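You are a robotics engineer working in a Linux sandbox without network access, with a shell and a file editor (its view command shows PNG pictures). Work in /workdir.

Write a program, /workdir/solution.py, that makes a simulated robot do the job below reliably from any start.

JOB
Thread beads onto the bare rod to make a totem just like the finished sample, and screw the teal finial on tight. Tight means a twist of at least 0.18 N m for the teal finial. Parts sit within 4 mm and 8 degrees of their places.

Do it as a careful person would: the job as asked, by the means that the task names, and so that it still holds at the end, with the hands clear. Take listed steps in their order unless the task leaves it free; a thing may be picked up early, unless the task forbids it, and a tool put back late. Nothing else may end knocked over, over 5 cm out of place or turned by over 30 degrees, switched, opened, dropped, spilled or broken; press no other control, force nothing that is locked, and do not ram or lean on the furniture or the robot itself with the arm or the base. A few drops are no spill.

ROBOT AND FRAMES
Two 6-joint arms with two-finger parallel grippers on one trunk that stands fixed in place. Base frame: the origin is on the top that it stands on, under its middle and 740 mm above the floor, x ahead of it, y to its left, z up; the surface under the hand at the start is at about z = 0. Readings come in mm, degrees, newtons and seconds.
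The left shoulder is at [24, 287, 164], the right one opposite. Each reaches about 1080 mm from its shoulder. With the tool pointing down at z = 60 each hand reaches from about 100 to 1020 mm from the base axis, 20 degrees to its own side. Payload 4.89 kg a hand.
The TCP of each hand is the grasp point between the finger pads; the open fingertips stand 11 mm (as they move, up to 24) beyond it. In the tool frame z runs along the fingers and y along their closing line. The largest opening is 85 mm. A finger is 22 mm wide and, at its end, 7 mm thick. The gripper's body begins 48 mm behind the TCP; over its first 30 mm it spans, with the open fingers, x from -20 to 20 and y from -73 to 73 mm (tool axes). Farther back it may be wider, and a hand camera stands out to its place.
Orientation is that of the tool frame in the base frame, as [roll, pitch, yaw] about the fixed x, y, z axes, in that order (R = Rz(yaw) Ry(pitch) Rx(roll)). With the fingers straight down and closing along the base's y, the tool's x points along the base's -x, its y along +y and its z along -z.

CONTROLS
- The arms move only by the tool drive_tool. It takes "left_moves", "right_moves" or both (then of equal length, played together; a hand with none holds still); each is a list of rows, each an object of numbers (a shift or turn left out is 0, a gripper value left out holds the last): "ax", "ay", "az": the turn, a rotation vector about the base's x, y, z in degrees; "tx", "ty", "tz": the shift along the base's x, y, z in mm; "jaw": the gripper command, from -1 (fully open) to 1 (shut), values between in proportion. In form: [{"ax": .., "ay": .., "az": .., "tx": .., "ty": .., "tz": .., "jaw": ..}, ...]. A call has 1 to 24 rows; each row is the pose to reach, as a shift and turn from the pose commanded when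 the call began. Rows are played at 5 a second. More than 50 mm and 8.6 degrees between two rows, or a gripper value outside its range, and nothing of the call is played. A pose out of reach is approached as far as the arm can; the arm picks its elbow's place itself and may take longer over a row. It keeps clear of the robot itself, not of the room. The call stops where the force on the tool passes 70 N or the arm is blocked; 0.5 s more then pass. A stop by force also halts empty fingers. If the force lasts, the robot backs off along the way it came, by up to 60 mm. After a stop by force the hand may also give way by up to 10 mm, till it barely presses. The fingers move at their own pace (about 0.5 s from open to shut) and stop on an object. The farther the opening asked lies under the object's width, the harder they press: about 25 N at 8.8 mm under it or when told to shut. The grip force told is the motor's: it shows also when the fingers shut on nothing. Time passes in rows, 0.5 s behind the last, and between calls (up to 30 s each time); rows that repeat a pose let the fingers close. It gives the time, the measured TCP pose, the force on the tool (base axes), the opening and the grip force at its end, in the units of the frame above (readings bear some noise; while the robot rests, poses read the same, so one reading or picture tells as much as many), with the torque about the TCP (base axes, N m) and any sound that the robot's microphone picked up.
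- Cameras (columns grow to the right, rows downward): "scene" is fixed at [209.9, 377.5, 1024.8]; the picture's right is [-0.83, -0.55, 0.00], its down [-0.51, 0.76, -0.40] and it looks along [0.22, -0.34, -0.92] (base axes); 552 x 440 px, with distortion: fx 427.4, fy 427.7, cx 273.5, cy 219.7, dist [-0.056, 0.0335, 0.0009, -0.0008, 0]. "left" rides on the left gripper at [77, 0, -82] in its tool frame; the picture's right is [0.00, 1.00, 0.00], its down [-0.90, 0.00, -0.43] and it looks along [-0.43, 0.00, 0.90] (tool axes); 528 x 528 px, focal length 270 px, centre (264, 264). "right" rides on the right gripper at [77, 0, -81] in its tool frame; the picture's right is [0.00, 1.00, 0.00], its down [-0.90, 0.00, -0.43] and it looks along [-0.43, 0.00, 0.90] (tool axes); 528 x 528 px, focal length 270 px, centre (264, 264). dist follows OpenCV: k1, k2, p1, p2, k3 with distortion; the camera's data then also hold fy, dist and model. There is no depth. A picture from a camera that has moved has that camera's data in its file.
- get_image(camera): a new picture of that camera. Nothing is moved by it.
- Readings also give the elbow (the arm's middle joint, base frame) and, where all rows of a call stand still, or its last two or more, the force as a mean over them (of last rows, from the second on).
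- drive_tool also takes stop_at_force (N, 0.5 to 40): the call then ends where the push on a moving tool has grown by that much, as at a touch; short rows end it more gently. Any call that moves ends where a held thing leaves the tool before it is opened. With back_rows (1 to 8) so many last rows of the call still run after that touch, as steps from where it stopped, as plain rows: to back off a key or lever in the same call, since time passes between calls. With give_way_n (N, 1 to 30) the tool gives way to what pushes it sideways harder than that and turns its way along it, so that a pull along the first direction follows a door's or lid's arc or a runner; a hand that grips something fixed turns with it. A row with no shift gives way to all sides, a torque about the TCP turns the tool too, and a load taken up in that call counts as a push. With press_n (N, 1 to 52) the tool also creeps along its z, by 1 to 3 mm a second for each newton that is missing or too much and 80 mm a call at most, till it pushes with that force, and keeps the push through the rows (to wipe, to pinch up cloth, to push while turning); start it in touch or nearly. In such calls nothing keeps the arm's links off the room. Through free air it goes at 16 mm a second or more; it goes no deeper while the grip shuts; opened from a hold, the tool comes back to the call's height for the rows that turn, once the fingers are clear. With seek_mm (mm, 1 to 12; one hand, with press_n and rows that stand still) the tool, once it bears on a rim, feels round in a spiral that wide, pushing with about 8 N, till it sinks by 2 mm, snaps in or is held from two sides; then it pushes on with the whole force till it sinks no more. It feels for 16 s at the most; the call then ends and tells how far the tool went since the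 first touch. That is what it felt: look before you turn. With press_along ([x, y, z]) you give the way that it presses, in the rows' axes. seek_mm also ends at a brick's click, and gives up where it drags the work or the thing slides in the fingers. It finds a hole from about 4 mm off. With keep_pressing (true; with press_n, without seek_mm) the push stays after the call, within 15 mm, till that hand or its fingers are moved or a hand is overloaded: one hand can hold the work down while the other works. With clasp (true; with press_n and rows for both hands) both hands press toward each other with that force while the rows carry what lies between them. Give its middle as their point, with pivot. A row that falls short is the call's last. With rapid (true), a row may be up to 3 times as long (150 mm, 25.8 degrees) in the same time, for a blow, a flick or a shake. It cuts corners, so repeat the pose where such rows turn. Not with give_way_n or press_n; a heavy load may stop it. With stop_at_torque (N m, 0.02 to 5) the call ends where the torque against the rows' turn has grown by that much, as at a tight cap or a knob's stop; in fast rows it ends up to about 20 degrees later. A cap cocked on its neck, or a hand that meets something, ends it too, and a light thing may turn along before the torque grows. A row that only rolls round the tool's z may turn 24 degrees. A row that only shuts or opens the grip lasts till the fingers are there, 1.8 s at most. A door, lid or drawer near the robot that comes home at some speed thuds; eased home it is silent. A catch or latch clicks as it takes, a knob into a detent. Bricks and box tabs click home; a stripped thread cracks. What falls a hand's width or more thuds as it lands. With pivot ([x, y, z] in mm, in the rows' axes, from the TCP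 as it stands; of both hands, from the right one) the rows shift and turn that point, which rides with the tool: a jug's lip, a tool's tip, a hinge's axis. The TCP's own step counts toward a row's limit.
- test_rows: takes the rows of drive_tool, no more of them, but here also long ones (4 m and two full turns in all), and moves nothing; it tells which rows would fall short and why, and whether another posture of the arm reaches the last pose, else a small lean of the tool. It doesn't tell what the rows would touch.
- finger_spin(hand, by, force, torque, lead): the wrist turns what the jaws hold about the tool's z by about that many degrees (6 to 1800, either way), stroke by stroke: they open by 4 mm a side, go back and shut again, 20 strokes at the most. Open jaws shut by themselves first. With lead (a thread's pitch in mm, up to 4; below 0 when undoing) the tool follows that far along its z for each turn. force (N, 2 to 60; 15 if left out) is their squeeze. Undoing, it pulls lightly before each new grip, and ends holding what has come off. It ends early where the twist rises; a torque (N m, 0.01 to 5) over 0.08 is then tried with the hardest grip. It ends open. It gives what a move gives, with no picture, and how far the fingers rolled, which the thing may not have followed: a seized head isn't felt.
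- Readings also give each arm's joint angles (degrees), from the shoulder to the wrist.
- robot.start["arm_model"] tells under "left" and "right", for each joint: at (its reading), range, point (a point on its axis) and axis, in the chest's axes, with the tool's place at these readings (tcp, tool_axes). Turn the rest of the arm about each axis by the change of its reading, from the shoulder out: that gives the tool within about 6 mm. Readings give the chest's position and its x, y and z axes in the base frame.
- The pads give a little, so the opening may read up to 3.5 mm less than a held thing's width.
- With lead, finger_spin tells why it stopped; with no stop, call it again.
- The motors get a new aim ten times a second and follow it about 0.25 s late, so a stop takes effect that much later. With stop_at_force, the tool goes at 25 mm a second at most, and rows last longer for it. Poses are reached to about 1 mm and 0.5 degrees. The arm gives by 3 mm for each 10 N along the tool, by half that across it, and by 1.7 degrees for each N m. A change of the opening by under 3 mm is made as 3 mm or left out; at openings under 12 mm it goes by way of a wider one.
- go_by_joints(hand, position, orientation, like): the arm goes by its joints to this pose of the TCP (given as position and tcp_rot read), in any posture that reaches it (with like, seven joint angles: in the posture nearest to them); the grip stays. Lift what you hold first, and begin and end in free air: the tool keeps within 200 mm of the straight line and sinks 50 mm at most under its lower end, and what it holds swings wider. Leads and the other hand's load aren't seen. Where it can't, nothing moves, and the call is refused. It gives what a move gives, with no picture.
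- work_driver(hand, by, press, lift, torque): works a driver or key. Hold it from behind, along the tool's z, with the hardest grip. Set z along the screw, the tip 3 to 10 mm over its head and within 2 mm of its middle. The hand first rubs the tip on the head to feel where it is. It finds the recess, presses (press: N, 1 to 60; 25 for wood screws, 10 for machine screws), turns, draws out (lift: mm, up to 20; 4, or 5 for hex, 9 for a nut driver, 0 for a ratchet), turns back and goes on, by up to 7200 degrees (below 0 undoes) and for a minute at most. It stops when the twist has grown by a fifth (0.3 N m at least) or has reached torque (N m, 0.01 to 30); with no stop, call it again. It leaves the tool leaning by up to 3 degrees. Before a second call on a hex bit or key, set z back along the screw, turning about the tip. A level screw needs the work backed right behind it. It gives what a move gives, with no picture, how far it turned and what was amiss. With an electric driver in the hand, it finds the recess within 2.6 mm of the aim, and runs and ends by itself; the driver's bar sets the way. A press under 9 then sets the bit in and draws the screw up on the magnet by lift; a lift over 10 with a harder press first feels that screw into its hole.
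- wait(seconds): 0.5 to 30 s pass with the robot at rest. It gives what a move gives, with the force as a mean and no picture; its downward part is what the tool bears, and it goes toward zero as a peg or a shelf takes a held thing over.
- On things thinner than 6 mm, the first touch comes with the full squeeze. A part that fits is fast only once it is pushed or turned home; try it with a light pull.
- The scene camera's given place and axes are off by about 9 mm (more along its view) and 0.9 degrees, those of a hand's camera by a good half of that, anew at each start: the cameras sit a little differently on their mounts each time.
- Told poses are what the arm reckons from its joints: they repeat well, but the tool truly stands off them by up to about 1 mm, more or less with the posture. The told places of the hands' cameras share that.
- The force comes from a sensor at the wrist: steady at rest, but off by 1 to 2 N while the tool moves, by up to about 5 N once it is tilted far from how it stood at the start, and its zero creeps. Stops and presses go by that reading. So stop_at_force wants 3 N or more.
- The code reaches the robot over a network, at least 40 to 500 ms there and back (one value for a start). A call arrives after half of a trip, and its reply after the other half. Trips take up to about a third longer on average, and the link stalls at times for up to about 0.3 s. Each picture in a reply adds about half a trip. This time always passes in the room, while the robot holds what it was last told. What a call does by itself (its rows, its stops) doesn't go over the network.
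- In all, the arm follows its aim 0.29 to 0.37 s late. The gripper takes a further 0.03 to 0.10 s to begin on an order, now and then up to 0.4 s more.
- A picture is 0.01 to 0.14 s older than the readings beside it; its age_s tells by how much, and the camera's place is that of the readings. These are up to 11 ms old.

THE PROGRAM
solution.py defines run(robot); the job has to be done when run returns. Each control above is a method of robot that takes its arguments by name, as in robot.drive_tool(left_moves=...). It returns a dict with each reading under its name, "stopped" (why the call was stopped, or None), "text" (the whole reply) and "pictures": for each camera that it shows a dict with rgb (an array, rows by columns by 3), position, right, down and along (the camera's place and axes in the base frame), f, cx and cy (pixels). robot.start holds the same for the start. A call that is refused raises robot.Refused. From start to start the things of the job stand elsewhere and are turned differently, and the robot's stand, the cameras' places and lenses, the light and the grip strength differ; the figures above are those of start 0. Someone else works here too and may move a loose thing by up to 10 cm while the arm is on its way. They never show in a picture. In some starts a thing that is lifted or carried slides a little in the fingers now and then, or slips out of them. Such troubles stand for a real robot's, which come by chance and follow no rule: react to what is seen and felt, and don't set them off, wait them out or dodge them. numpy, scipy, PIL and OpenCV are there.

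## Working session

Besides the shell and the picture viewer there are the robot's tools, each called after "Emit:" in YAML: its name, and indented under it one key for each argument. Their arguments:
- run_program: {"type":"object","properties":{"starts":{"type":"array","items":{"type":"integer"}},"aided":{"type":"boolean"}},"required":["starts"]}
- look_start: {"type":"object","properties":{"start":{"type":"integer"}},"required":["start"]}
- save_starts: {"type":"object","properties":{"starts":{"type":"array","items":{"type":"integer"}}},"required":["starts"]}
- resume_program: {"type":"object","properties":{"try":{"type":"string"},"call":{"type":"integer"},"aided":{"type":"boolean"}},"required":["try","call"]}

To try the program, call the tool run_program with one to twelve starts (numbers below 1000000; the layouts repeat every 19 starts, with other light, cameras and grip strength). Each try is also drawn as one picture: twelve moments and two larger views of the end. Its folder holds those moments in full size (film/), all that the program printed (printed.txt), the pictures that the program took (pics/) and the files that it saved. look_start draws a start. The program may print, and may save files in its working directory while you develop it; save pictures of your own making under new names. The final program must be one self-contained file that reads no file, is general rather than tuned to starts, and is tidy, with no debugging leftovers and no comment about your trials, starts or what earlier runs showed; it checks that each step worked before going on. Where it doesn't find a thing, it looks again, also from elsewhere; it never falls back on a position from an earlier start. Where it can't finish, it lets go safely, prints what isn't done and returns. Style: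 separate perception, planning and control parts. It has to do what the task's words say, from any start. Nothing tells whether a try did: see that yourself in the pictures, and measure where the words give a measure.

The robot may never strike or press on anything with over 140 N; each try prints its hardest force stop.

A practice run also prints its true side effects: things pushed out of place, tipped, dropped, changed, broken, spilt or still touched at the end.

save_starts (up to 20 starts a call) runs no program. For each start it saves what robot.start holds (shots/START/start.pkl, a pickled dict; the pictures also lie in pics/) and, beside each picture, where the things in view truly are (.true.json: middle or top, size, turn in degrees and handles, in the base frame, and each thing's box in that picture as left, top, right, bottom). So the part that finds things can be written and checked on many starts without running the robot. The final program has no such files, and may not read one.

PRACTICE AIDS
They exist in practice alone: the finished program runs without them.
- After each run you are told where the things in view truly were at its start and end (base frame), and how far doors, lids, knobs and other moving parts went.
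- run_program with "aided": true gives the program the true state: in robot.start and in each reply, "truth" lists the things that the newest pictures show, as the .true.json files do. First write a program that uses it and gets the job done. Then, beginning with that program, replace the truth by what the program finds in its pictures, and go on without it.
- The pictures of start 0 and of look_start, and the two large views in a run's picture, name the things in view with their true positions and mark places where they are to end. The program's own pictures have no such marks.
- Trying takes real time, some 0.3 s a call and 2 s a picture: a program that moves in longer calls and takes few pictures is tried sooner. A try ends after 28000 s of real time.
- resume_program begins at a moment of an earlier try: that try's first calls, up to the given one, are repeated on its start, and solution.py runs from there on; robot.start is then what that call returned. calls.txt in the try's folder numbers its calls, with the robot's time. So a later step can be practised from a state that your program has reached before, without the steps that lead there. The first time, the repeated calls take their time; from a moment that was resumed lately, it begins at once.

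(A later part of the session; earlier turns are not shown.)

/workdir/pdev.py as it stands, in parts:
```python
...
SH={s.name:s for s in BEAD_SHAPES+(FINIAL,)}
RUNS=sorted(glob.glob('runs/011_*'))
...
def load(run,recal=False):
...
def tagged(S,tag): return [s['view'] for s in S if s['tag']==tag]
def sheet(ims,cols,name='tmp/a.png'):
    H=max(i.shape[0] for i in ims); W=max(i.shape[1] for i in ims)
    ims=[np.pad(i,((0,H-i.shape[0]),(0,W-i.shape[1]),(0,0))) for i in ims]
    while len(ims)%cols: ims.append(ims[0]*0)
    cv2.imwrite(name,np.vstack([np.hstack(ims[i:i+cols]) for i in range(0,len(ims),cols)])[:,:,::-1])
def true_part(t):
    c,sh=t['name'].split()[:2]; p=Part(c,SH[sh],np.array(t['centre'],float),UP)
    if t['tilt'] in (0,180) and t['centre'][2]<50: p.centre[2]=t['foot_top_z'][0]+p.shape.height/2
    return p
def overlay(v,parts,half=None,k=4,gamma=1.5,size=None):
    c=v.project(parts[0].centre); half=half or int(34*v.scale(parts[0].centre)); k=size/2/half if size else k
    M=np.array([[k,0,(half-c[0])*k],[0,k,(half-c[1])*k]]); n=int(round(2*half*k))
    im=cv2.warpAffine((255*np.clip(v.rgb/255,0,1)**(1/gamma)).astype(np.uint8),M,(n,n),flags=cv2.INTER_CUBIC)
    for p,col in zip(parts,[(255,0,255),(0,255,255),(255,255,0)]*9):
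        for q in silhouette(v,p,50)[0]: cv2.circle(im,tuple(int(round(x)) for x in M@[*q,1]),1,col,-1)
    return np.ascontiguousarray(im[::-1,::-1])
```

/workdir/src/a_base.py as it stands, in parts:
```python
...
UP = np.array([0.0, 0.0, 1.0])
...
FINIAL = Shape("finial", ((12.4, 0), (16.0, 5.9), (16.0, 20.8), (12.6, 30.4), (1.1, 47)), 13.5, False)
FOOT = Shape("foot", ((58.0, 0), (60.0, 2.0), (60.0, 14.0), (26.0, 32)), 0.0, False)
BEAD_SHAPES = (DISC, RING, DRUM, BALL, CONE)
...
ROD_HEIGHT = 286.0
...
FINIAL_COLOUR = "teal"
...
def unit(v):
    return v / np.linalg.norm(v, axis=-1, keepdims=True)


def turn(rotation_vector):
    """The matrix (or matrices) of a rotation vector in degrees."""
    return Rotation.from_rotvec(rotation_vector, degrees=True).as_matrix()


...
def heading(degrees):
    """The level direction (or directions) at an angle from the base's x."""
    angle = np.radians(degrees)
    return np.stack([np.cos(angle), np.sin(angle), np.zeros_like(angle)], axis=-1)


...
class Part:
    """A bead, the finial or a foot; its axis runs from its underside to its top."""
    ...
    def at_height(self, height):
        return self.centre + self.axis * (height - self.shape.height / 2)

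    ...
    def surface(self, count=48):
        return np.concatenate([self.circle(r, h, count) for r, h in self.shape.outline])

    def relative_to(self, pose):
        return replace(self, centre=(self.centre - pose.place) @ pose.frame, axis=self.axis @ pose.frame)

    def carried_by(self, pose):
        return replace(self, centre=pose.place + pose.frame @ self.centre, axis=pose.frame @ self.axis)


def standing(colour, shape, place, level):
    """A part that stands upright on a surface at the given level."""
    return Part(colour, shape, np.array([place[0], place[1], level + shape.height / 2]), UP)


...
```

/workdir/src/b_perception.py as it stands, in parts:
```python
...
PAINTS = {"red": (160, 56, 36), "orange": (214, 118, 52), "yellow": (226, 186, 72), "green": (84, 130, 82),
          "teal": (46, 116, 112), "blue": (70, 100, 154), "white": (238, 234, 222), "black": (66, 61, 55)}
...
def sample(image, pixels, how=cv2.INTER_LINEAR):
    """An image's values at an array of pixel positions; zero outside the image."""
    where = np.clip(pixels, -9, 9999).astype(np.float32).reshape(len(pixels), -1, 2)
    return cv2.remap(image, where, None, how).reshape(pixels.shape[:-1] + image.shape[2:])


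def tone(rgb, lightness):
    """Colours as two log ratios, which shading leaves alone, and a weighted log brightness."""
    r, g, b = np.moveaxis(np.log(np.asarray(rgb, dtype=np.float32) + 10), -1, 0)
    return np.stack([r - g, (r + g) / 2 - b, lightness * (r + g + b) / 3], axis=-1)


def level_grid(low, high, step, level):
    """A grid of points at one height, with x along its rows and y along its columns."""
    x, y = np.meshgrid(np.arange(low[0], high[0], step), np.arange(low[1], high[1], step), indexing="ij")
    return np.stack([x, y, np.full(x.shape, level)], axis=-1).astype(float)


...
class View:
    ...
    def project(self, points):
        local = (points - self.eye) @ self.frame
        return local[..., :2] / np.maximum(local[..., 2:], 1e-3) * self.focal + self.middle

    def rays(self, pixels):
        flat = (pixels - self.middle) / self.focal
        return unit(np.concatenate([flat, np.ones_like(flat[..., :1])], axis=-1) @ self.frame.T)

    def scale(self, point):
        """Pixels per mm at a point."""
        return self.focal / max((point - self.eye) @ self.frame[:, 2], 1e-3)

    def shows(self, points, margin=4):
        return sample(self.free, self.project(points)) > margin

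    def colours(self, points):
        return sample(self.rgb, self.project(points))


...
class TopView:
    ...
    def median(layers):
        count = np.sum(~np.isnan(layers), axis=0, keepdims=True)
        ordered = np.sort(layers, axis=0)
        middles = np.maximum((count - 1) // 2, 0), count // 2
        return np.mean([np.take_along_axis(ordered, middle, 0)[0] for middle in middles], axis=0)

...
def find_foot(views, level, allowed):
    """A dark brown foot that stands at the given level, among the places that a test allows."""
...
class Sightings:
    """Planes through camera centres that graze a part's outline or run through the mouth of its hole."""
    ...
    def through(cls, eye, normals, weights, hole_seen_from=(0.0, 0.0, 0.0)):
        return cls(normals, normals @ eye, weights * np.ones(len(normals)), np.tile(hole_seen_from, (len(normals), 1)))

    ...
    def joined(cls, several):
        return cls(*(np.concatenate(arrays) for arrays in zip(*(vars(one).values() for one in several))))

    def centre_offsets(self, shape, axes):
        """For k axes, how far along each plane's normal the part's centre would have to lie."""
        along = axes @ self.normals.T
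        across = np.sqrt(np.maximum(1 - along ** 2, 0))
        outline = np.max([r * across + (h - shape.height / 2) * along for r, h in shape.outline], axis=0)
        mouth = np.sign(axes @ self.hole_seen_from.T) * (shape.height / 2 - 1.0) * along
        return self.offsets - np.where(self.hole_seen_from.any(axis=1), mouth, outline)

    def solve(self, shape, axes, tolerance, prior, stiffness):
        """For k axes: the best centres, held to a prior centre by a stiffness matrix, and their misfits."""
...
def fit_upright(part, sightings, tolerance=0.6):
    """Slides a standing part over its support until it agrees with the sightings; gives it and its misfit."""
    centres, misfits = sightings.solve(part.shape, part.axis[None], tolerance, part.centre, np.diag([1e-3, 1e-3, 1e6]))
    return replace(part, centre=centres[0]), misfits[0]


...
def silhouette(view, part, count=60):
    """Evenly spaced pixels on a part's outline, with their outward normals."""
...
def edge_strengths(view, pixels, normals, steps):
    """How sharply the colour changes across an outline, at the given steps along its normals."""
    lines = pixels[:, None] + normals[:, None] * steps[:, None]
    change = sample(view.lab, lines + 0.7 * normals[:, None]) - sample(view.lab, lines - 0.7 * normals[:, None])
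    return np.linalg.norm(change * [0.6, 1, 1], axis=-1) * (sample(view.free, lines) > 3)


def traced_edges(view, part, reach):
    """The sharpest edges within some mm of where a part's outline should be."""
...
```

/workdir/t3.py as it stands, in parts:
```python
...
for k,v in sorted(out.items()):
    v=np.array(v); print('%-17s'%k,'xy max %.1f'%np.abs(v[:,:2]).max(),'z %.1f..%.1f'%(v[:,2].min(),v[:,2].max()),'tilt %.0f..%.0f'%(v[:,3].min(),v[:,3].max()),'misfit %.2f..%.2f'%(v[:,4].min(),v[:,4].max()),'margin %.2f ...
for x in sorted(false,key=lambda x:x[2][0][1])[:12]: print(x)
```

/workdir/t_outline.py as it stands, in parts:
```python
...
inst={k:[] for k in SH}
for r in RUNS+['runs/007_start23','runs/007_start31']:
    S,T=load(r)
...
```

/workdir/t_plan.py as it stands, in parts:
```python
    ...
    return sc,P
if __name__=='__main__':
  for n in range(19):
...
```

```bash
cd /workdir && python - <<'E'
import re
cur=None
for l in open('all.txt'):
    if l.startswith('=='): cur=l.split()[1]; print(); print(cur,end=': '); continue
    m=re.match(r'\s+(.*?) (\[.*?\]) (\[.*?\]) (\S+) (\S+) (\[.*\])',l)
    if m and (m.group(5)!='0'): print(m.group(1).replace(' bead',''),m.group(2).replace('.0',''),m.group(5),end='; ')
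print()
import collections
print(collections.Counter(re.match(r'\s+(.*?) \[',l).group(1) for l in open('all.txt') if not l.startswith('==')))
E
cat > t4.py <<'E'
from pdev import *
import pdev; pdev.DEBUG=False
import collections
out=collections.defaultdict(list)
for r in RUNS:
    S,T=load(r)
    for tag in ('survey','hover'):
      for k,t in T.items():
        if not k.endswith(('bead','finial')) or t['tilt'] not in (0,180): continue
        p=true_part(t)
        vs=[s['view'] for s in S if s['tag']==tag and (tag=='survey' or s['name']==p.name) and s['view'].shows(p.surface(8)).all()]
        if not vs: continue
        if tag=='hover':
            tt=next(s for s in S if s['tag']==tag and s['name']==p.name)['T'][k]; p=true_part(tt)
        q=p
        for reach in (4,2.5): q,m=fit_upright(q,Sightings.joined([traced_edges(v,q,reach) for v in vs]))
        res=[]
        for v in vs:
            sg=traced_edges(v,q,2.5); d=(sg.centre_offsets(q.shape,q.axis[None])[0]-sg.normals@q.centre)*v.scale(q.centre)
            if sg.weights.sum()>5: res.append(np.median(d[sg.weights>0.2]))
        out[tag,k].append([np.median(res),*(q.centre-p.centre)[:2],m,vs[0].scale(q.centre)])
for k,v in sorted(out.items()):
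    v=np.array(v); print('%-7s %-17s'%k,'px off',np.round(v[:,0],2),'xy max %.1f'%np.abs(v[:,1:3]).max(),'m %.2f..%.2f'%(v[:,3].min(),v[:,3].max()),'scale %.2f'%v[:,4].mean())
E
python t4.py
```

```text
0: red drum [160, -65, 17] 32; 
1: teal finial [332, -178, 26] 106; 
2: teal finial [329, -51, 26] 106; yellow ball [384, 473, 19] 90; 
3: teal finial [498, -33, 26] 106; yellow ball [454, 445, 14] 180; 
4: 
5: yellow ball [347, 428, 19] 90; 
6: teal finial [383, -75, 26] 106; 
7: red drum [186, 227, 15] 90; teal finial [349, -124, 26] 106; 
8: red drum [138, 38, 15] 90; teal finial [341, -135, 26] 106; 
9: teal finial [389, -126, 26] 106; 
10: blue ball [197, 60, 18] 27; teal finial [380, -266, 26] 106; 
11: green cone [200, -329, 19] 20; red ring [407, -357, 14] 26; teal finial [378, -164, 26] 106; 
12: 
13: teal finial [380, -118, 26] 106; 
14: green cone [241, -304, 21] 27; teal finial [473, 107, 26] 106; 
15: green cone [204, -102, 20] 24; teal finial [310, -8, 26] 106; 
16: teal finial [342, -111, 26] 106; 
17: green cone [259, -357, 20] 24; teal finial [292, -86, 26] 106; 
18: green cone [153, -262, 20] 23; red drum [145, -93, 15] 90; teal finial [356, -149, 26] 106; 
Counter({'black ring bead': 19, 'blue disc bead': 19, 'finished sample totem': 19, 'green drum bead': 19, 'orange cone bead': 19, 'red drum bead': 19, 'red ring bead': 19, 'teal finial': 19, 'totem foot': 19, 'white disc bead': 19, 'white ring bead': 19, 'yellow ball bead': 19, 'yellow disc bead': 19, 'blue ball bead': 18, 'green cone bead': 18, 'bead board': 9, 'green ball bead': 5, 'blue drum bead': 4, "??? {'name': 'orange t-shirt', 'centre':": 2})
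hover   black ring bead   px off [ 0.21 -0.02 -0.04  0.12  0.12 -0.11 -0.03  0.22] xy max 1.1 m 0.09..0.51 scale 1.87
hover   blue ball bead    px off [-0.41 -0.48 -0.22 -0.35 -0.54 -0.32] xy max 1.5 m 0.16..0.38 scale 1.85
hover   blue disc bead    px off [ 0.08 -0.04 -0.11  0.01 -0.1  -0.25 -0.46 -0.23] xy max 1.5 m 0.14..0.32 scale 1.90
hover   blue drum bead    px off [ 0.28 -0.07  0.18  0.18  0.03  0.13  0.35  0.09] xy max 1.6 m 0.07..0.16 scale 1.82
hover   green ball bead   px off [ 0.31 -0.05 -0.07  0.02  0.03 -0.15 -0.42 -0.16] xy max 1.0 m 0.06..0.22 scale 1.92
hover   green cone bead   px off [ 0.11 -0.04 -0.08 -0.06 -0.07] xy max 0.7 m 0.04..0.26 scale 1.90
hover   green drum bead   px off [ 0.52 -0.11  0.66  0.08 -0.07  0.08  0.04  0.02] xy max 1.8 m 0.04..0.37 scale 1.87
hover   orange cone bead  px off [ 0.36  0.06  0.05 -0.04 -0.2  -0.05 -0.06 -0.09] xy max 0.9 m 0.09..0.23 scale 1.90
hover   red drum bead     px off [-0.25 -0.18 -0.07 -0.19] xy max 1.9 m 0.05..0.11 scale 1.79
hover   red ring bead     px off [ 0.42 -0.18  0.36 -0.05 -0.21  0.1  -0.12] xy max 1.5 m 0.04..0.21 scale 1.83
hover   teal finial       px off [0.2] xy max 1.3 m 0.21..0.21 scale 1.86
hover   white disc bead   px off [ 0.34  0.05  0.41 -0.05 -0.12  0.31  0.16  0.13] xy max 1.5 m 0.14..0.49 scale 1.86
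hover   white ring bead   px off [ 0.77  0.28  0.26  0.26 -0.07  0.53  0.39  0.52] xy max 1.8 m 0.07..0.37 scale 1.85
hover   yellow ball bead  px off [ 0.55  0.41  0.31  0.28  0.04 -0.13  0.25] xy max 1.0 m 0.04..0.24 scale 1.92
hover   yellow disc bead  px off [ 0.53 -0.13  0.02 -0.03 -0.15  0.02 -0.22 -0.15] xy max 1.7 m 0.05..0.35 scale 1.86
survey  black ring bead   px off [-0.12 -0.11 -0.13 -0.09 -0.04 -0.17 -0.14 -0.21] xy max 1.4 m 0.33..0.98 scale 0.53
survey  blue ball bead    px off [-0.19 -0.2  -0.15 -0.18 -0.15 -0.13 -0.25] xy max 1.3 m 0.51..0.68 scale 0.56
survey  blue disc bead    px off [-0.1  -0.06 -0.19 -0.16 -0.08 -0.17 -0.17 -0.05] xy max 1.5 m 0.38..0.68 scale 0.52
survey  blue drum bead    px off [-0.2  -0.17 -0.15 -0.07 -0.15 -0.15 -0.18 -0.24] xy max 1.3 m 0.50..0.73 scale 0.50
survey  green ball bead   px off [-0.27 -0.26 -0.21 -0.21 -0.28 -0.22 -0.21 -0.26] xy max 1.2 m 0.42..0.73 scale 0.58
survey  green cone bead   px off [-0.19 -0.2  -0.19 -0.15 -0.14] xy max 0.8 m 0.43..0.63 scale 0.48
survey  green drum bead   px off [-0.27 -0.28 -0.24 -0.19 -0.21 -0.23 -0.21 -0.26] xy max 1.2 m 0.48..0.93 scale 0.52
survey  orange cone bead  px off [-0.05 -0.1  -0.1  -0.11 -0.34 -0.01 -0.24  0.07] xy max 1.4 m 0.41..0.71 scale 0.55
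survey  red drum bead     px off [-0.27 -0.33 -0.38 -0.27] xy max 1.1 m 0.64..0.88 scale 0.56
survey  red ring bead     px off [-0.16 -0.18 -0.2  -0.35 -0.21 -0.25 -0.24] xy max 1.6 m 0.57..0.95 scale 0.49
survey  teal finial       px off [-0.24] xy max 0.7 m 0.72..0.72 scale 0.52
survey  white disc bead   px off [-0.01 -0.07 -0.13 -0.13 -0.12 -0.13 -0.15 -0.15] xy max 2.1 m 0.78..1.25 scale 0.51
survey  white ring bead   px off [-0.03 -0.07 -0.23 -0.12 -0.14 -0.02 -0.28 -0.19] xy max 1.3 m 0.85..1.19 scale 0.52
survey  yellow ball bead  px off [-0.21 -0.3  -0.18 -0.15 -0.03 -0.23 -0.04] xy max 1.1 m 0.34..0.71 scale 0.54
survey  yellow disc bead  px off [-0.06 -0.13 -0.13 -0.16 -0.18 -0.05 -0.24 -0.11] xy max 1.0 m 0.52..0.90 scale 0.55
```

```bash
cd /workdir && cat > t5.py <<'E'
from pdev import *
import pdev; pdev.DEBUG=False
S,T=load('runs/007_start23')
print([ (s['tag'],s.get('name')) for s in S][-12:])
ims=[]
for n in ('blue disc','red drum','green cone','black ring'):
    for tag in ('lift','over','seated'):
        s=[s for s in S if s['tag']==tag and s.get('name')==n][-1]
        ims.append(cv2.resize(np.clip(s['view'].rgb,0,255).astype(np.uint8),(396,396)))
sheet(ims,3)
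E
python t5.py
```

```text
[('hover', 'yellow disc'), ('shut', 'yellow disc'), ('lift', 'yellow disc'), ('over', 'yellow disc'), ('seated', 'yellow disc'), ('hover', 'red ring'), ('shut', 'red ring'), ('lift', 'red ring'), ('over', 'red ring'), ('seated', 'red ring'), ('hover', 'teal finial'), ('shut', 'teal finial')]
```

View /workdir/tmp/a.png

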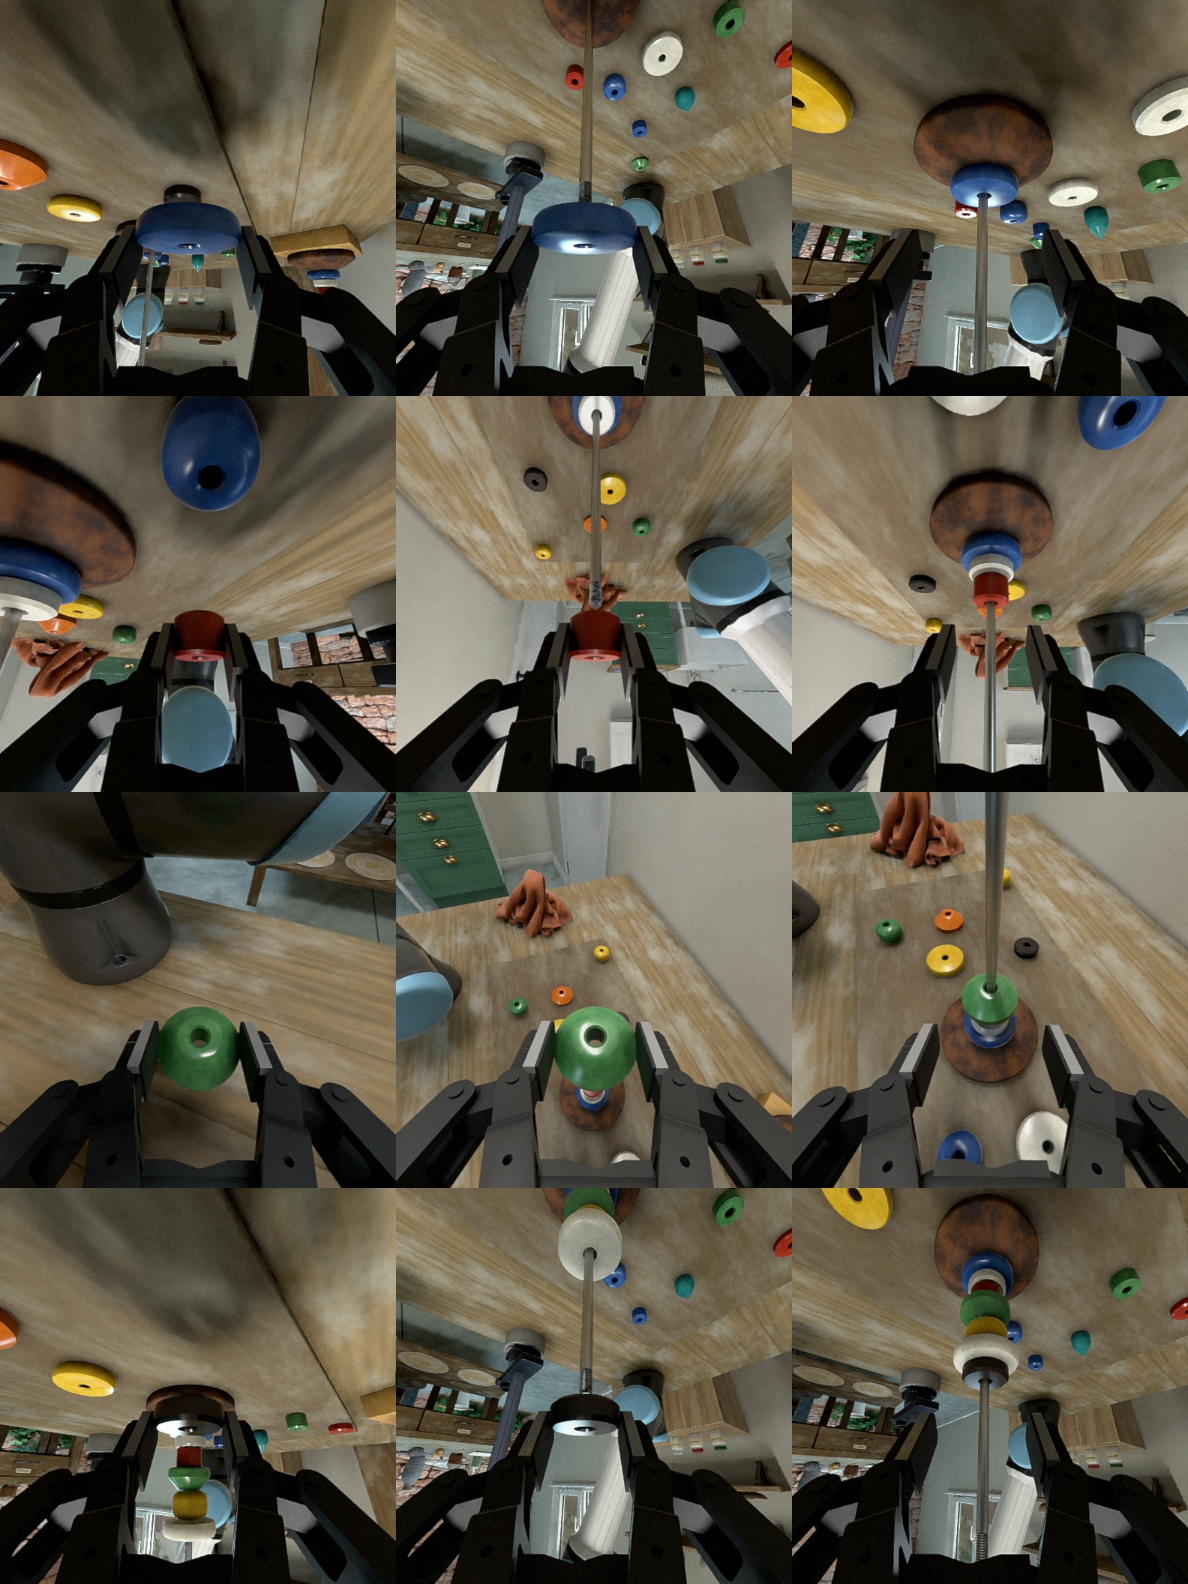

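```bash
cd /workdir && cat > t6.py <<'E'
from pdev import *
import pdev; pdev.DEBUG=False
def fit_held(view,held,reaches=(5.,3.,2.)):
    part=held.carried_by(view.tool); y=view.tool.frame[:,1]
    for reach in reaches:
        axes=turn(np.outer(np.arange(-12,12.1,1),y))@part.axis
        c,m=traced_edges(view,part,reach).solve(part.shape,axes,0.4,part.centre,1e3*np.outer(y,y)+0.02*np.eye(3))
        b=np.argmin(m); part=replace(part,centre=c[b],axis=axes[b])
    return part,m[b]
ims=[]; rng=np.random.default_rng(0)
for run in ('runs/007_start23','runs/007_start31'):
  S,T=load(run)
  for s in S:
    if s['tag']!='over': continue
    v=s['view']; t=next(t for t in s['reply']['truth'] if t['name'].startswith(s['name']))
    p=Part(*s['name'].split()[:1],SH[s['name'].split()[1]],np.array(t['centre']),UP); held=p.relative_to(v.tool); ty=held.centre[1]; held.centre[1]=0
    q,m=fit_held(v,held); r=q.relative_to(v.tool)
    sp=[]
    for k in range(8):
        h2=replace(held,centre=held.centre+rng.uniform(-4,4,3)*[1,0,1],axis=turn([0,rng.uniform(-12,12),0])@held.axis)
        q2,m2=fit_held(v,h2); sp.append(np.linalg.norm(q2.centre-q.centre))
    print('%-12s'%s['name'],'lean %.0f'%np.degrees(np.arctan2(-held.axis[0],-held.axis[2])),'true tilt',t['tilt'],'y %.1f'%ty,'d world',np.round(q.centre-p.centre,1),'tilt %.0f'%q.tilt,'m %.2f'%m,'spread',np.round(sp,1))
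    ims.append(overlay(v,[q],size=200))
sheet(ims,6)
E
python t6.py
```

```text
blue disc    lean 39 true tilt 0 y 0.3 d world [-2.8 -1.9 -0.2] tilt 1 m 0.21 spread [0.8 1.  0.1 0.2 0.3 1.1 5.  0.7]
white ring   lean 39 true tilt 0 y 0.3 d world [-0.6 -0.1 -0.3] tilt 1 m 0.36 spread [1.  0.7 0.2 0.1 0.4 0.7 0.4 0.1]
red drum     lean 39 true tilt 0 y 0.1 d world [ 0.1  2.6 -0.5] tilt 3 m 0.62 spread [ 0.6  0.5  0.4 14.1 13.8 15.3  0.4  0.2]
green cone   lean -57 true tilt 0 y 0.0 d world [-0.6 -1.7 -4.1] tilt 14 m 0.69 spread [0.  0.  0.1 0.  2.9 0.1 2.9 0.1]
yellow ball  lean 39 true tilt 0 y 0.3 d world [-1.9 -1.1 -0.2] tilt 2 m 0.80 spread [0.4 0.3 0.7 0.6 0.3 0.3 0.3 0.1]
white disc   lean 39 true tilt 0 y 0.1 d world [-2.3 -1.2 -0.6] tilt 1 m 0.16 spread [0.8 0.6 0.3 1.  0.1 0.2 0.3 1.2]
black ring   lean 39 true tilt 0 y -0.3 d world [-0.3 -0.6  0.1] tilt 0 m 0.13 spread [ 6.5  1.2  0.5  0.5  1.   0.8 11.9  0.5]
green drum   lean 39 true tilt 0 y 0.7 d world [ 0.7 10.5 -4. ] tilt 3 m 0.61 spread [0.1 1.4 3.8 2.4 0.3 1.  8.3 1.3]
orange cone  lean 39 true tilt 0 y -0.2 d world [-0.3 -0.5 -0.4] tilt 1 m 0.59 spread [2.6 2.4 0.1 2.  2.5 2.4 0.4 2.4]
blue ball    lean 39 true tilt 1 y -0.7 d world [-1.6  0.1 -0.5] tilt 0 m 0.31 spread [0.3 0.1 0.2 0.  0.3 0.3 0.  0.2]
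yellow disc  lean 39 true tilt 0 y 0.5 d world [-3.2 -1.9  0. ] tilt 1 m 0.30 spread [0.  0.4 0.4 0.3 1.2 0.9 0.4 0.7]
red ring     lean 39 true tilt 0 y 0.3 d world [0.3 2.4 0.1] tilt 1 m 0.30 spread [0.9 1.3 0.2 1.  0.7 0.6 0.4 0.1]
blue disc    lean 39 true tilt 0 y -0.3 d world [-1.9 -2.  -1. ] tilt 1 m 0.28 spread [ 2.  11.4  1.8  1.2  2.2  2.7  2.  11.6]
white ring   lean 39 true tilt 0 y 0.8 d world [-4.4 -2.7 -0.9] tilt 3 m 0.48 spread [0.9 0.1 8.9 1.2 0.8 1.1 9.7 0.7]
red drum     lean 39 true tilt 0 y 0.1 d world [-9.3 -7.6 -4.3] tilt 3 m 0.87 spread [5.6 6.6 5.8 5.3 0.  0.1 2.  6. ]
green cone   lean 39 true tilt 0 y -0.0 d world [ 0.5 -0.3  0.2] tilt 1 m 0.30 spread [ 0.3  0.6  0.6  0.7  0.6  0.6 19.9  0.5]
yellow ball  lean 39 true tilt 0 y 0.8 d world [-5.1 -7.2 -2.8] tilt 6 m 0.90 spread [1.2 1.7 1.1 7.  0.4 0.6 1.1 0.7]
white disc   lean 39 true tilt 0 y 0.2 d world [-0.5 -0.4 -0.2] tilt 1 m 0.47 spread [1.2 1.8 0.8 1.4 1.3 0.1 0.8 0.5]
black ring   lean 39 true tilt 0 y 0.5 d world [-1.9 -1.5 -0.5] tilt 1 m 0.28 spread [ 8.5  0.1  0.1  0.6 12.5  0.7  1.5  0. ]
green drum   lean 39 true tilt 1 y 0.2 d world [-10.4  -8.5  -5.5] tilt 3 m 0.82 spread [11.   9.9  0.8  0.9  0.4  0.5  4.1  0.1]
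orange cone  lean 39 true tilt 0 y -0.2 d world [-0.2  4.5 -1.8] tilt 2 m 0.72 spread [0.1 0.3 0.2 0.2 0.3 0.3 0.1 0. ]
blue ball    lean 39 true tilt 0 y -0.2 d world [ 0.  -1.5  0.5] tilt 7 m 0.52 spread [ 2.1  1.8  1.7  2.1  1.7  2.2 12.   2.2]
yellow disc  lean 39 true tilt 0 y 0.1 d world [-1.5  1.  -0.2] tilt 1 m 0.26 spread [ 1.6  0.5 12.3  1.5  0.6  0.4  0.4  0.2]
red ring     lean 39 true tilt 0 y -0.1 d world [-3.1  1.7 -0.1] tilt 1 m 0.49 spread [12.1  1.4  0.2  0.7  0.3 11.8 12.4  0.4]
```

```bash
cd /workdir && cat > t6.py <<'E'
from pdev import *
import pdev; pdev.DEBUG=False
def traced_region(view,part,reach):
    pixels,normals=silhouette(view,part)
    reach=reach*view.scale(part.centre)
    steps=np.linspace(-reach,reach,41)
    lines=pixels[:,None]+normals[:,None]*steps[:,None]
    mid=view.project(part.centre)
    W=[0.5,1,1]
    inner=sample(view.lab,mid+(pixels-mid)[:,None]*np.linspace(0.3,0.9,6)[:,None]).reshape(-1,3)*W
    outer=sample(view.lab,pixels[:,None]+normals[:,None]*(reach*np.linspace(0.6,1.6,6))[:,None]).reshape(-1,3)*W
    cols=sample(view.lab,lines).reshape(-1,3)*W
    a,b=[np.mean((1+cdist(cols,s,'sqeuclidean')/16)**-3,axis=1) for s in (inner,outer)]
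    own=(a/(a+b)).reshape(lines.shape[:2])-0.5
    ds=steps[1]-steps[0]
    region=(np.cumsum(own,axis=1)-own/2)*ds
    change=sample(view.lab,lines+0.7*normals[:,None])-sample(view.lab,lines-0.7*normals[:,None])
    strengths=np.linalg.norm(change*[0.6,1,1],axis=-1)
    best=np.argmax(region+1.0*np.sqrt(strengths)/1.0,axis=1)
    i=np.arange(len(best))
    near=strengths*(np.abs(steps-steps[best,None])<1.6)
    crest=np.maximum(near-0.6*near.max(axis=1,keepdims=True),0)
    pixels=pixels+normals*(crest@steps/(crest.sum(axis=1)+1e-9))[:,None]
    planes=unit(np.cross(view.rays(pixels+normals[:,::-1]*[-1,1]),view.rays(pixels)))
    sure=np.minimum(region[i,best]-region[:,0],region[i,best]-region[:,-1])
    w=np.clip(near.max(axis=1)/8-0.1,0,1)*np.clip(sure/1.0,0.0,1)
    return Sightings.through(view.eye,planes,w)
def fit_held(view,held,reaches=(7.,4.,2.5,2.)):
    part=held.carried_by(view.tool); y=view.tool.frame[:,1]; c0=part.centre; a0=part.axis
    for reach in reaches:
        pitches=np.arange(-25,25.1,1); axes=turn(np.outer(pitches,y))@a0
        c,m=traced_region(view,part,reach).solve(part.shape,axes,0.1*reach+0.2,c0,0.5*np.outer(y,y)+0.03*np.eye(3))
        b=np.argmin(m+0.006*np.abs(pitches)); part=replace(part,centre=c[b],axis=axes[b])
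    return part,m[b]
if __name__=='__main__':
 ims=[]; rng=np.random.default_rng(0)
 for run in ('runs/007_start23','runs/007_start31'):
  S,T=load(run)
  for s in S:
    if s['tag']!='over': continue
    v=s['view']; t=next(t for t in s['reply']['truth'] if t['name'].startswith(s['name']))
    p=Part(*s['name'].split()[:1],SH[s['name'].split()[1]],np.array(t['centre']),UP); held=p.relative_to(v.tool); ty=held.centre[1]; held.centre[1]=0
    t0=time.time(); q,m=fit_held(v,held); r=q.relative_to(v.tool); t0=time.time()-t0
    sp=[]
    for k in range(8):
        h2=replace(held,centre=held.centre+rng.uniform(-5,5,3)*[1,0,1],axis=turn([0,rng.uniform(-12,12),0])@held.axis)
        q2,m2=fit_held(v,h2); sp.append(np.linalg.norm(q2.centre-q.centre))
    o=[fit_held([x for x in S if x['tag']==tag and x.get('name')==s['name']][-1]['view'],held)[0].relative_to([x for x in S if x['tag']==tag and x.get('name')==s['name']][-1]['view'].tool) for tag in ('shut','lift')]
    print('%-12s'%s['name'],'d world',np.round(q.centre-p.centre,1),'tilt %.0f'%q.tilt,'m %.2f'%m,'spread',np.round(sp,1),'shut/lift',[round(float(np.linalg.norm(x.centre-r.centre)),1) for x in o])
    ims.append(overlay(v,[q],size=200))
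 sheet(ims,6); print(t0)
E
python t6.py
```

```text
blue disc    d world [-0.6 -0.6  0.7] tilt 0 m 0.24 spread [0.7 0.7 0.  0.3 0.3 0.6 0.6 0.4] shut/lift [1.9, 0.2]
white ring   d world [1.  0.3 0.3] tilt 0 m 0.17 spread [0.6 0.6 0.1 0.  0.5 0.2 0.3 0.1] shut/lift [2.7, 0.5]
red drum     d world [-0.4  0.9  0.1] tilt 1 m 0.24 spread [0.1 0.  0.5 0.1 0.1 0.1 0.3 0.4] shut/lift [1.2, 0.6]
green cone   d world [ 0.4 -1.1 -0.7] tilt 0 m 0.10 spread [1.3 1.2 1.2 0.2 0.1 0.1 0.4 0.4] shut/lift [1.2, 1.5]
yellow ball  d world [-0.6 -0.8  0.5] tilt 0 m 0.24 spread [0.1 0.5 0.4 0.1 0.4 0.4 0.1 0.3] shut/lift [0.8, 0.9]
white disc   d world [ 0.1 -0.5  0.2] tilt 0 m 0.22 spread [0.6 0.3 0.1 0.6 0.2 0.3 0.2 1. ] shut/lift [1.1, 0.2]
black ring   d world [-0.  -0.7  0.1] tilt 0 m 0.06 spread [0.5 0.2 0.5 0.5 0.5 0.5 4.9 0. ] shut/lift [0.6, 15.8]
green drum   d world [0.2 0.3 0.3] tilt 0 m 0.11 spread [0.1 0.  0.1 0.3 0.5 2.6 0.2 0.3] shut/lift [1.2, 0.3]
orange cone  d world [ 0.5 -0.6  0.1] tilt 0 m 0.19 spread [0.3 0.1 0.2 0.1 0.1 0.1 0.1 0.3] shut/lift [0.9, 0.1]
blue ball    d world [-1.  -0.4 -0.3] tilt 1 m 0.33 spread [0.4 0.  0.  0.4 0.2 0.1 0.  0. ] shut/lift [1.8, 0.7]
yellow disc  d world [-0.5 -0.6  1. ] tilt 0 m 0.22 spread [0.  0.4 0.4 0.3 0.6 0.5 0.2 0.7] shut/lift [1.4, 0.4]
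red ring     d world [-0.1  0.5  0.7] tilt 0 m 0.21 spread [0.4 0.1 0.3 0.7 0.4 0.1 0.  0.6] shut/lift [1.2, 0.7]
blue disc    d world [-1.1 -2.1 -0.8] tilt 1 m 0.29 spread [0.5 0.3 0.5 1.  0.3 1.8 0.1 2.1] shut/lift [0.5, 1.7]
white ring   d world [0.9 0.4 1. ] tilt 0 m 0.14 spread [0.6 0.1 0.3 0.5 0.8 0.3 0.1 0.8] shut/lift [1.2, 0.4]
red drum     d world [-0.7 -1.3 -0. ] tilt 1 m 0.19 spread [0.7 0.3 0.3 0.2 0.6 0.  0.1 0.1] shut/lift [0.3, 0.3]
green cone   d world [-0.2  0.1  0.2] tilt 0 m 0.16 spread [ 0.3  0.2  0.2  0.1  0.2  0.  14.1  0.2] shut/lift [1.1, 0.4]
yellow ball  d world [-0.5 -1.  -0.6] tilt 1 m 0.44 spread [1.3 0.3 0.3 0.1 0.7 0.9 0.6 1. ] shut/lift [9.8, 5.7]
white disc   d world [0.7 0.4 0.3] tilt 0 m 0.40 spread [0.2 0.2 0.7 0.3 0.2 0.1 0.3 0.1] shut/lift [0.5, 1.8]
black ring   d world [-0.5 -0.5 -0. ] tilt 0 m 0.17 spread [4.7 5.3 0.3 1.5 0.6 1.1 3.7 5.4] shut/lift [0.7, 2.1]
green drum   d world [-0.6 -1.1  0.1] tilt 1 m 0.12 spread [0.1 0.2 0.2 0.2 0.3 2.6 0.3 0.2] shut/lift [0.4, 0.4]
orange cone  d world [-1.   1.2 -0.9] tilt 0 m 0.13 spread [0.4 0.2 0.1 0.1 0.2 0.1 0.1 0.3] shut/lift [1.0, 0.6]
blue ball    d world [-0.8 -0.   0.5] tilt 2 m 0.44 spread [0.3 1.6 0.4 1.3 0.1 0.3 8.3 3.4] shut/lift [0.9, 0.7]
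yellow disc  d world [ 0.6 -0.1  0.5] tilt 0 m 0.24 spread [0.5 0.2 0.4 0.1 0.4 0.  0.1 0. ] shut/lift [0.2, 0.7]
red ring     d world [-1.1  0.2  0.5] tilt 0 m 0.27 spread [0.1 0.5 0.4 1.  0.2 0.2 0.3 0. ] shut/lift [0.3, 1.3]
0.037024497985839844
```

```bash
cd /workdir && cat > t7.py <<'E'
from pdev import *
import pdev; pdev.DEBUG=False
ims=[]
for r in RUNS:
    S,T=load(r); c=np.array(T['finished sample totem']['centre'],float)
    for v in tagged(S,'sample'):
        side=unit(np.cross(UP,c-v.eye))
        g=level_grid((0,-45),(370,45),0.5,0); P=c*[1,1,0]+g[::-1,:,:1]*UP+g[...,1:2]*side
        im=v.colours(P)*v.shows(P)[...,None]
        ims.append((255*np.clip(im/255,0,1)**(1/1.3)).astype(np.uint8)[:,20:-20]); print(r[-2:],np.round(v.eye),round(np.linalg.norm((v.eye-c)[:2])),end=' | ')
    print()
sheet(ims,12)
E
python t7.py
```

```text
19 [ 463. -331.  264.] 188 | 19 [ 463. -330.  344.] 187 | 19 [ 355. -199.  304.] 242 | 
21 [413. -85. 131.] 240 | 21 [413. -85. 211.] 239 | 21 [413. -84. 302.] 240 | 
22 [ 405. -142.  129.] 242 | 22 [ 405. -142.  209.] 242 | 22 [ 405. -142.  300.] 242 | 
26 [ 427. -114.  135.] 228 | 26 [ 426. -114.  215.] 229 | 26 [ 427. -114.  305.] 228 | 
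27 [ 378. -136.  135.] 238 | 27 [ 378. -136.  215.] 238 | 27 [ 377. -136.  306.] 238 | 
29 [ 492. -364.  269.] 187 | 29 [ 492. -364.  349.] 187 | 29 [ 419. -209.  308.] 243 | 
30 [ 402. -159.  138.] 239 | 30 [ 402. -159.  218.] 239 | 30 [ 402. -159.  307.] 239 | 
37 [ 480. -274.  266.] 193 | 37 [ 332. -107.  214.] 247 | 37 [ 332. -107.  304.] 247 | 
```

View /workdir/tmp/a.png

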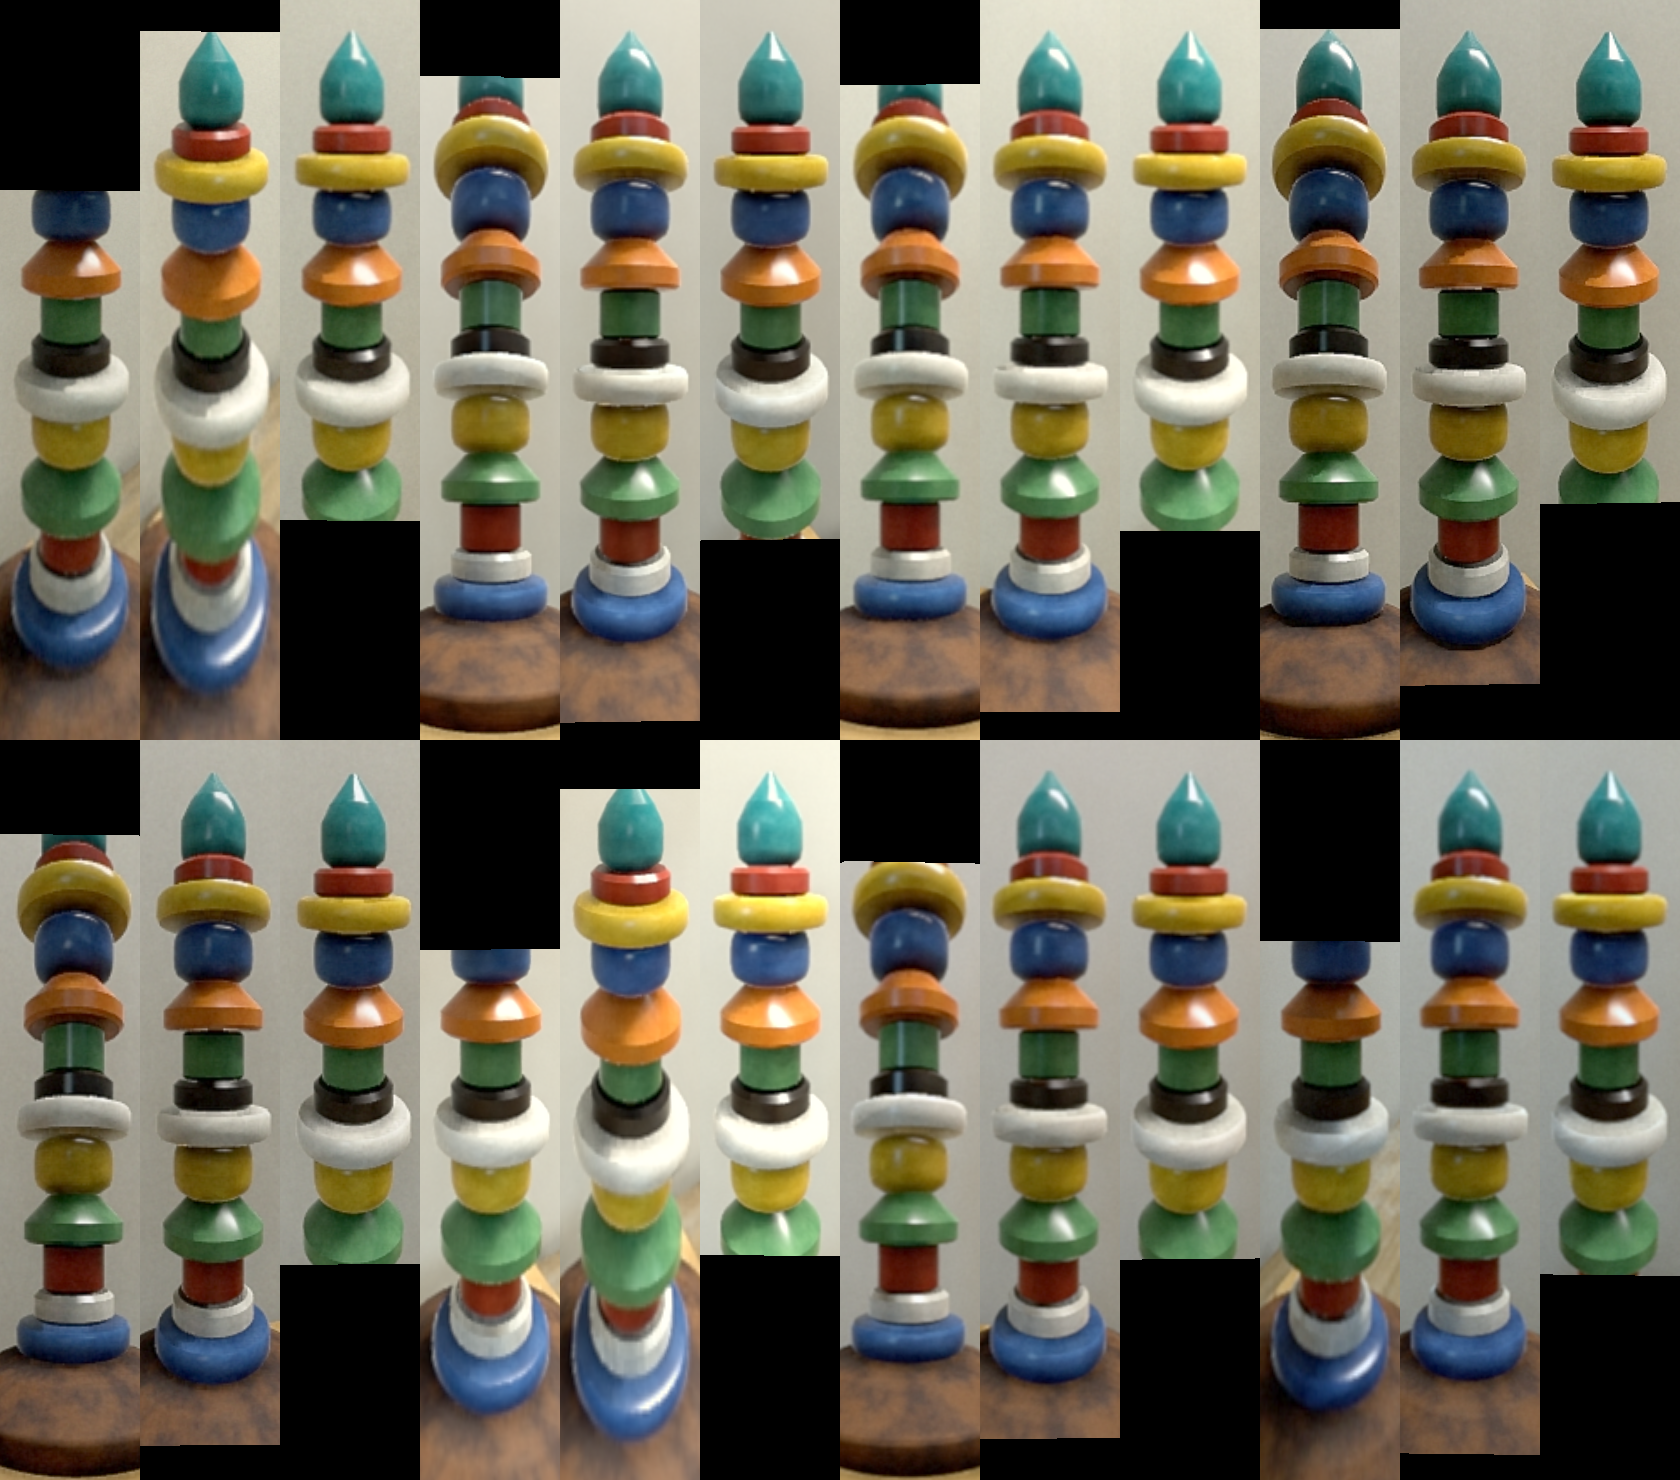

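```bash
cd /workdir && cat > t8.py <<'E'
from pdev import *
import pdev; pdev.DEBUG=False
def paint_of(rgb):
    tones=tone(rgb,0.35).reshape(-1,3)
    return cdist(tones,tone(list(PAINTS.values()),0.35)*1.0).argmin(axis=1)
def side_evidence(view,part):
    toward=np.degrees(np.arctan2(*(view.eye-part.centre)[1::-1]))
    heights=np.linspace(0,part.shape.height,14)[1:-1]
    radii=np.interp(heights,*np.array(part.shape.outline).T[::-1])
    front=part.at_height(heights[:,None,None])+radii[:,None,None]*heading(toward+np.array([-45.,-25,0,25,45]))
    votes=np.bincount(paint_of(view.colours(front)),minlength=len(PAINTS))/front[...,0].size
    pixels,normals=silhouette(view,part,90)
    up=unit(view.project(part.centre+UP)-view.project(part.centre))
    flank=np.abs(normals@up)<0.75
    e=edge_strengths(view,pixels[flank],normals[flank],np.linspace(-1.3,1.3,5)*view.scale(part.centre))
    sides=np.cross(np.append(up,0),np.pad(normals[flank],((0,0),(0,1))))[:,2]>0
    e=np.minimum(e/6,1)**0.7
    edge=np.max(e[sides].mean(axis=0)+e[~sides].mean(axis=0)[::-1])/2
    return list(PAINTS)[votes.argmax()],votes.max(),edge
def read(views,foot,verbose=False):
    base=round(foot.at_height(FOOT.height)[2])
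    best={base:[(0.,())]}; ends=[]
    for level in range(base,base+int(ROD_HEIGHT-FOOT.height)):
        if level not in best: continue
        best[level]=sorted(best[level],key=lambda x:-x[0])[:3]
        for shape in BEAD_SHAPES+(FINIAL,):
            part=standing(None,shape,foot.centre,level)
            vs=[v for v in views if v.shows(part.surface(8)).all()]
            if not vs: continue
            v=min(vs,key=lambda v:abs(unit(v.eye-part.centre)[2]))
            colour,purity,edge=side_evidence(v,part)
            if (colour==FINIAL_COLOUR)!=(shape is FINIAL): continue
            gain=shape.height*(purity+edge-1.2)
            for sc,st in best[level]:
                (ends if shape is FINIAL else best.setdefault(level+shape.height,[])).append((sc+gain,st+((colour,shape.name,round(purity,2),round(edge,2)),)))
    return sorted(ends,key=lambda x:-x[0])
TRUE='blue disc,white ring,red drum,green cone,yellow ball,white disc,black ring,green drum,orange cone,blue ball,yellow disc,red ring,teal finial'
for r in RUNS+['runs/007_start23','runs/007_start31']:
    S,T=load(r); V=tagged(S,'sample')
    foot=find_foot(tagged(S,'survey'),35.,lambda p:np.linalg.norm(p[...,:2]-T['totem foot']['centre'][:2],axis=-1)>130)
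    t=time.time(); e=read(V,foot); names=lambda x:[a+' '+b for a,b,*_ in x[1]]
    print(r[-2:],'%.1fs'%(time.time()-t),','.join(names(e[0]))==TRUE,'%.0f'%e[0][0],[('%.0f'%x[0],[n for n,m in zip(names(x),TRUE.split(',')) if n!=m][:3]) for x in e[1:3]])
    print('    ',' '.join('%.2f/%.2f'%x[2:] for x in e[0][1]))
E
python t8.py 2>&1 | grep -v Warn
```

```text
19 1.6s False 147 [('143', ['black ring', 'yellow ring', 'yellow ring']), ('140', ['black ring', 'black disc', 'blue ring'])]
     0.73/1.00 0.77/0.99 0.62/0.63 0.92/1.00 0.72/0.77 0.63/0.80 1.00/1.00 0.92/0.91 0.75/1.00 0.73/1.00 0.80/1.00 0.88/1.00 0.85/0.96
21 1.5s True 167 [('161', ['blue ring', 'blue ring', 'yellow disc']), ('159', ['orange drum'])]
     0.98/0.99 0.53/0.76 0.92/0.99 0.85/0.98 0.72/1.00 0.57/0.76 0.95/1.00 0.92/1.00 0.88/1.00 0.80/1.00 0.75/1.00 0.88/1.00 0.77/0.99
22 1.5s True 180 [('173', ['yellow ring', 'yellow ring', 'white disc']), ('173', ['blue ring', 'blue ring', 'yellow disc'])]
     0.93/1.00 0.53/0.82 0.93/1.00 0.98/0.99 0.80/1.00 0.68/0.70 1.00/1.00 1.00/1.00 0.90/1.00 0.80/1.00 0.85/1.00 0.90/1.00 0.80/0.99
26 1.6s False 175 [('169', ['blue ring', 'black ring', 'orange ball']), ('167', ['black ring', 'orange ball', 'black disc'])]
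     0.92/0.99 0.63/0.95 0.92/1.00 0.95/1.00 0.82/1.00 0.62/0.81 0.98/1.00 0.88/1.00 0.87/1.00 0.73/1.00 0.65/1.00 0.98/1.00 0.78/1.00
27 1.6s False 164 [('161', ['black ring', 'orange ball', 'black disc']), ('159', ['blue ring', 'black ring', 'orange ring'])]
     1.00/0.43 0.70/0.91 0.92/1.00 0.98/0.97 0.53/1.00 0.65/0.71 0.98/1.00 0.95/1.00 0.93/1.00 0.78/1.00 0.73/1.00 0.90/1.00 0.78/1.00
29 1.5s True 159 [('157', ['yellow ring', 'yellow ring', 'white disc']), ('154', ['blue ring'])]
     1.00/1.00 0.93/0.91 0.55/0.60 0.92/1.00 0.77/0.71 1.00/0.78 1.00/0.97 0.87/0.87 0.88/1.00 0.78/1.00 0.97/1.00 0.88/1.00 0.80/1.00
30 1.5s False 172 [('168', ['blue ring', 'black ring']), ('168', ['black ring', 'white ring'])]
     0.98/0.99 0.53/0.70 0.92/0.97 0.98/0.95 0.75/1.00 0.62/0.66 1.00/1.00 0.92/1.00 1.00/1.00 0.78/1.00 0.68/1.00 0.92/1.00 0.80/1.00
37 1.5s False 158 [('152', ['black ring', 'yellow ring', 'orange ring']), ('151', ['black ring', 'blue ring', 'blue ring'])]
     1.00/1.00 0.52/0.86 0.80/0.81 0.92/0.93 0.58/1.00 0.53/0.66 1.00/1.00 0.92/1.00 1.00/1.00 0.80/1.00 0.72/1.00 0.88/1.00 0.77/0.99
23 1.5s False 175 [('170', ['black ring', 'blue ring', 'blue ring']), ('169', ['black ring', 'yellow ring', 'yellow ring'])]
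     1.00/1.00 0.52/0.86 0.92/0.99 1.00/1.00 0.67/1.00 0.50/0.65 1.00/1.00 1.00/1.00 1.00/1.00 0.78/1.00 0.63/1.00 0.92/1.00 0.85/0.99
31 1.5s False 170 [('163', ['black ring', 'yellow ring', 'yellow ring']), ('162', ['black ring', 'orange drum'])]
     0.98/1.00 0.60/0.84 0.95/1.00 0.87/1.00 0.63/1.00 0.55/0.80 0.98/1.00 0.92/1.00 0.95/1.00 0.78/1.00 0.70/1.00 0.88/1.00 0.78/0.99
```

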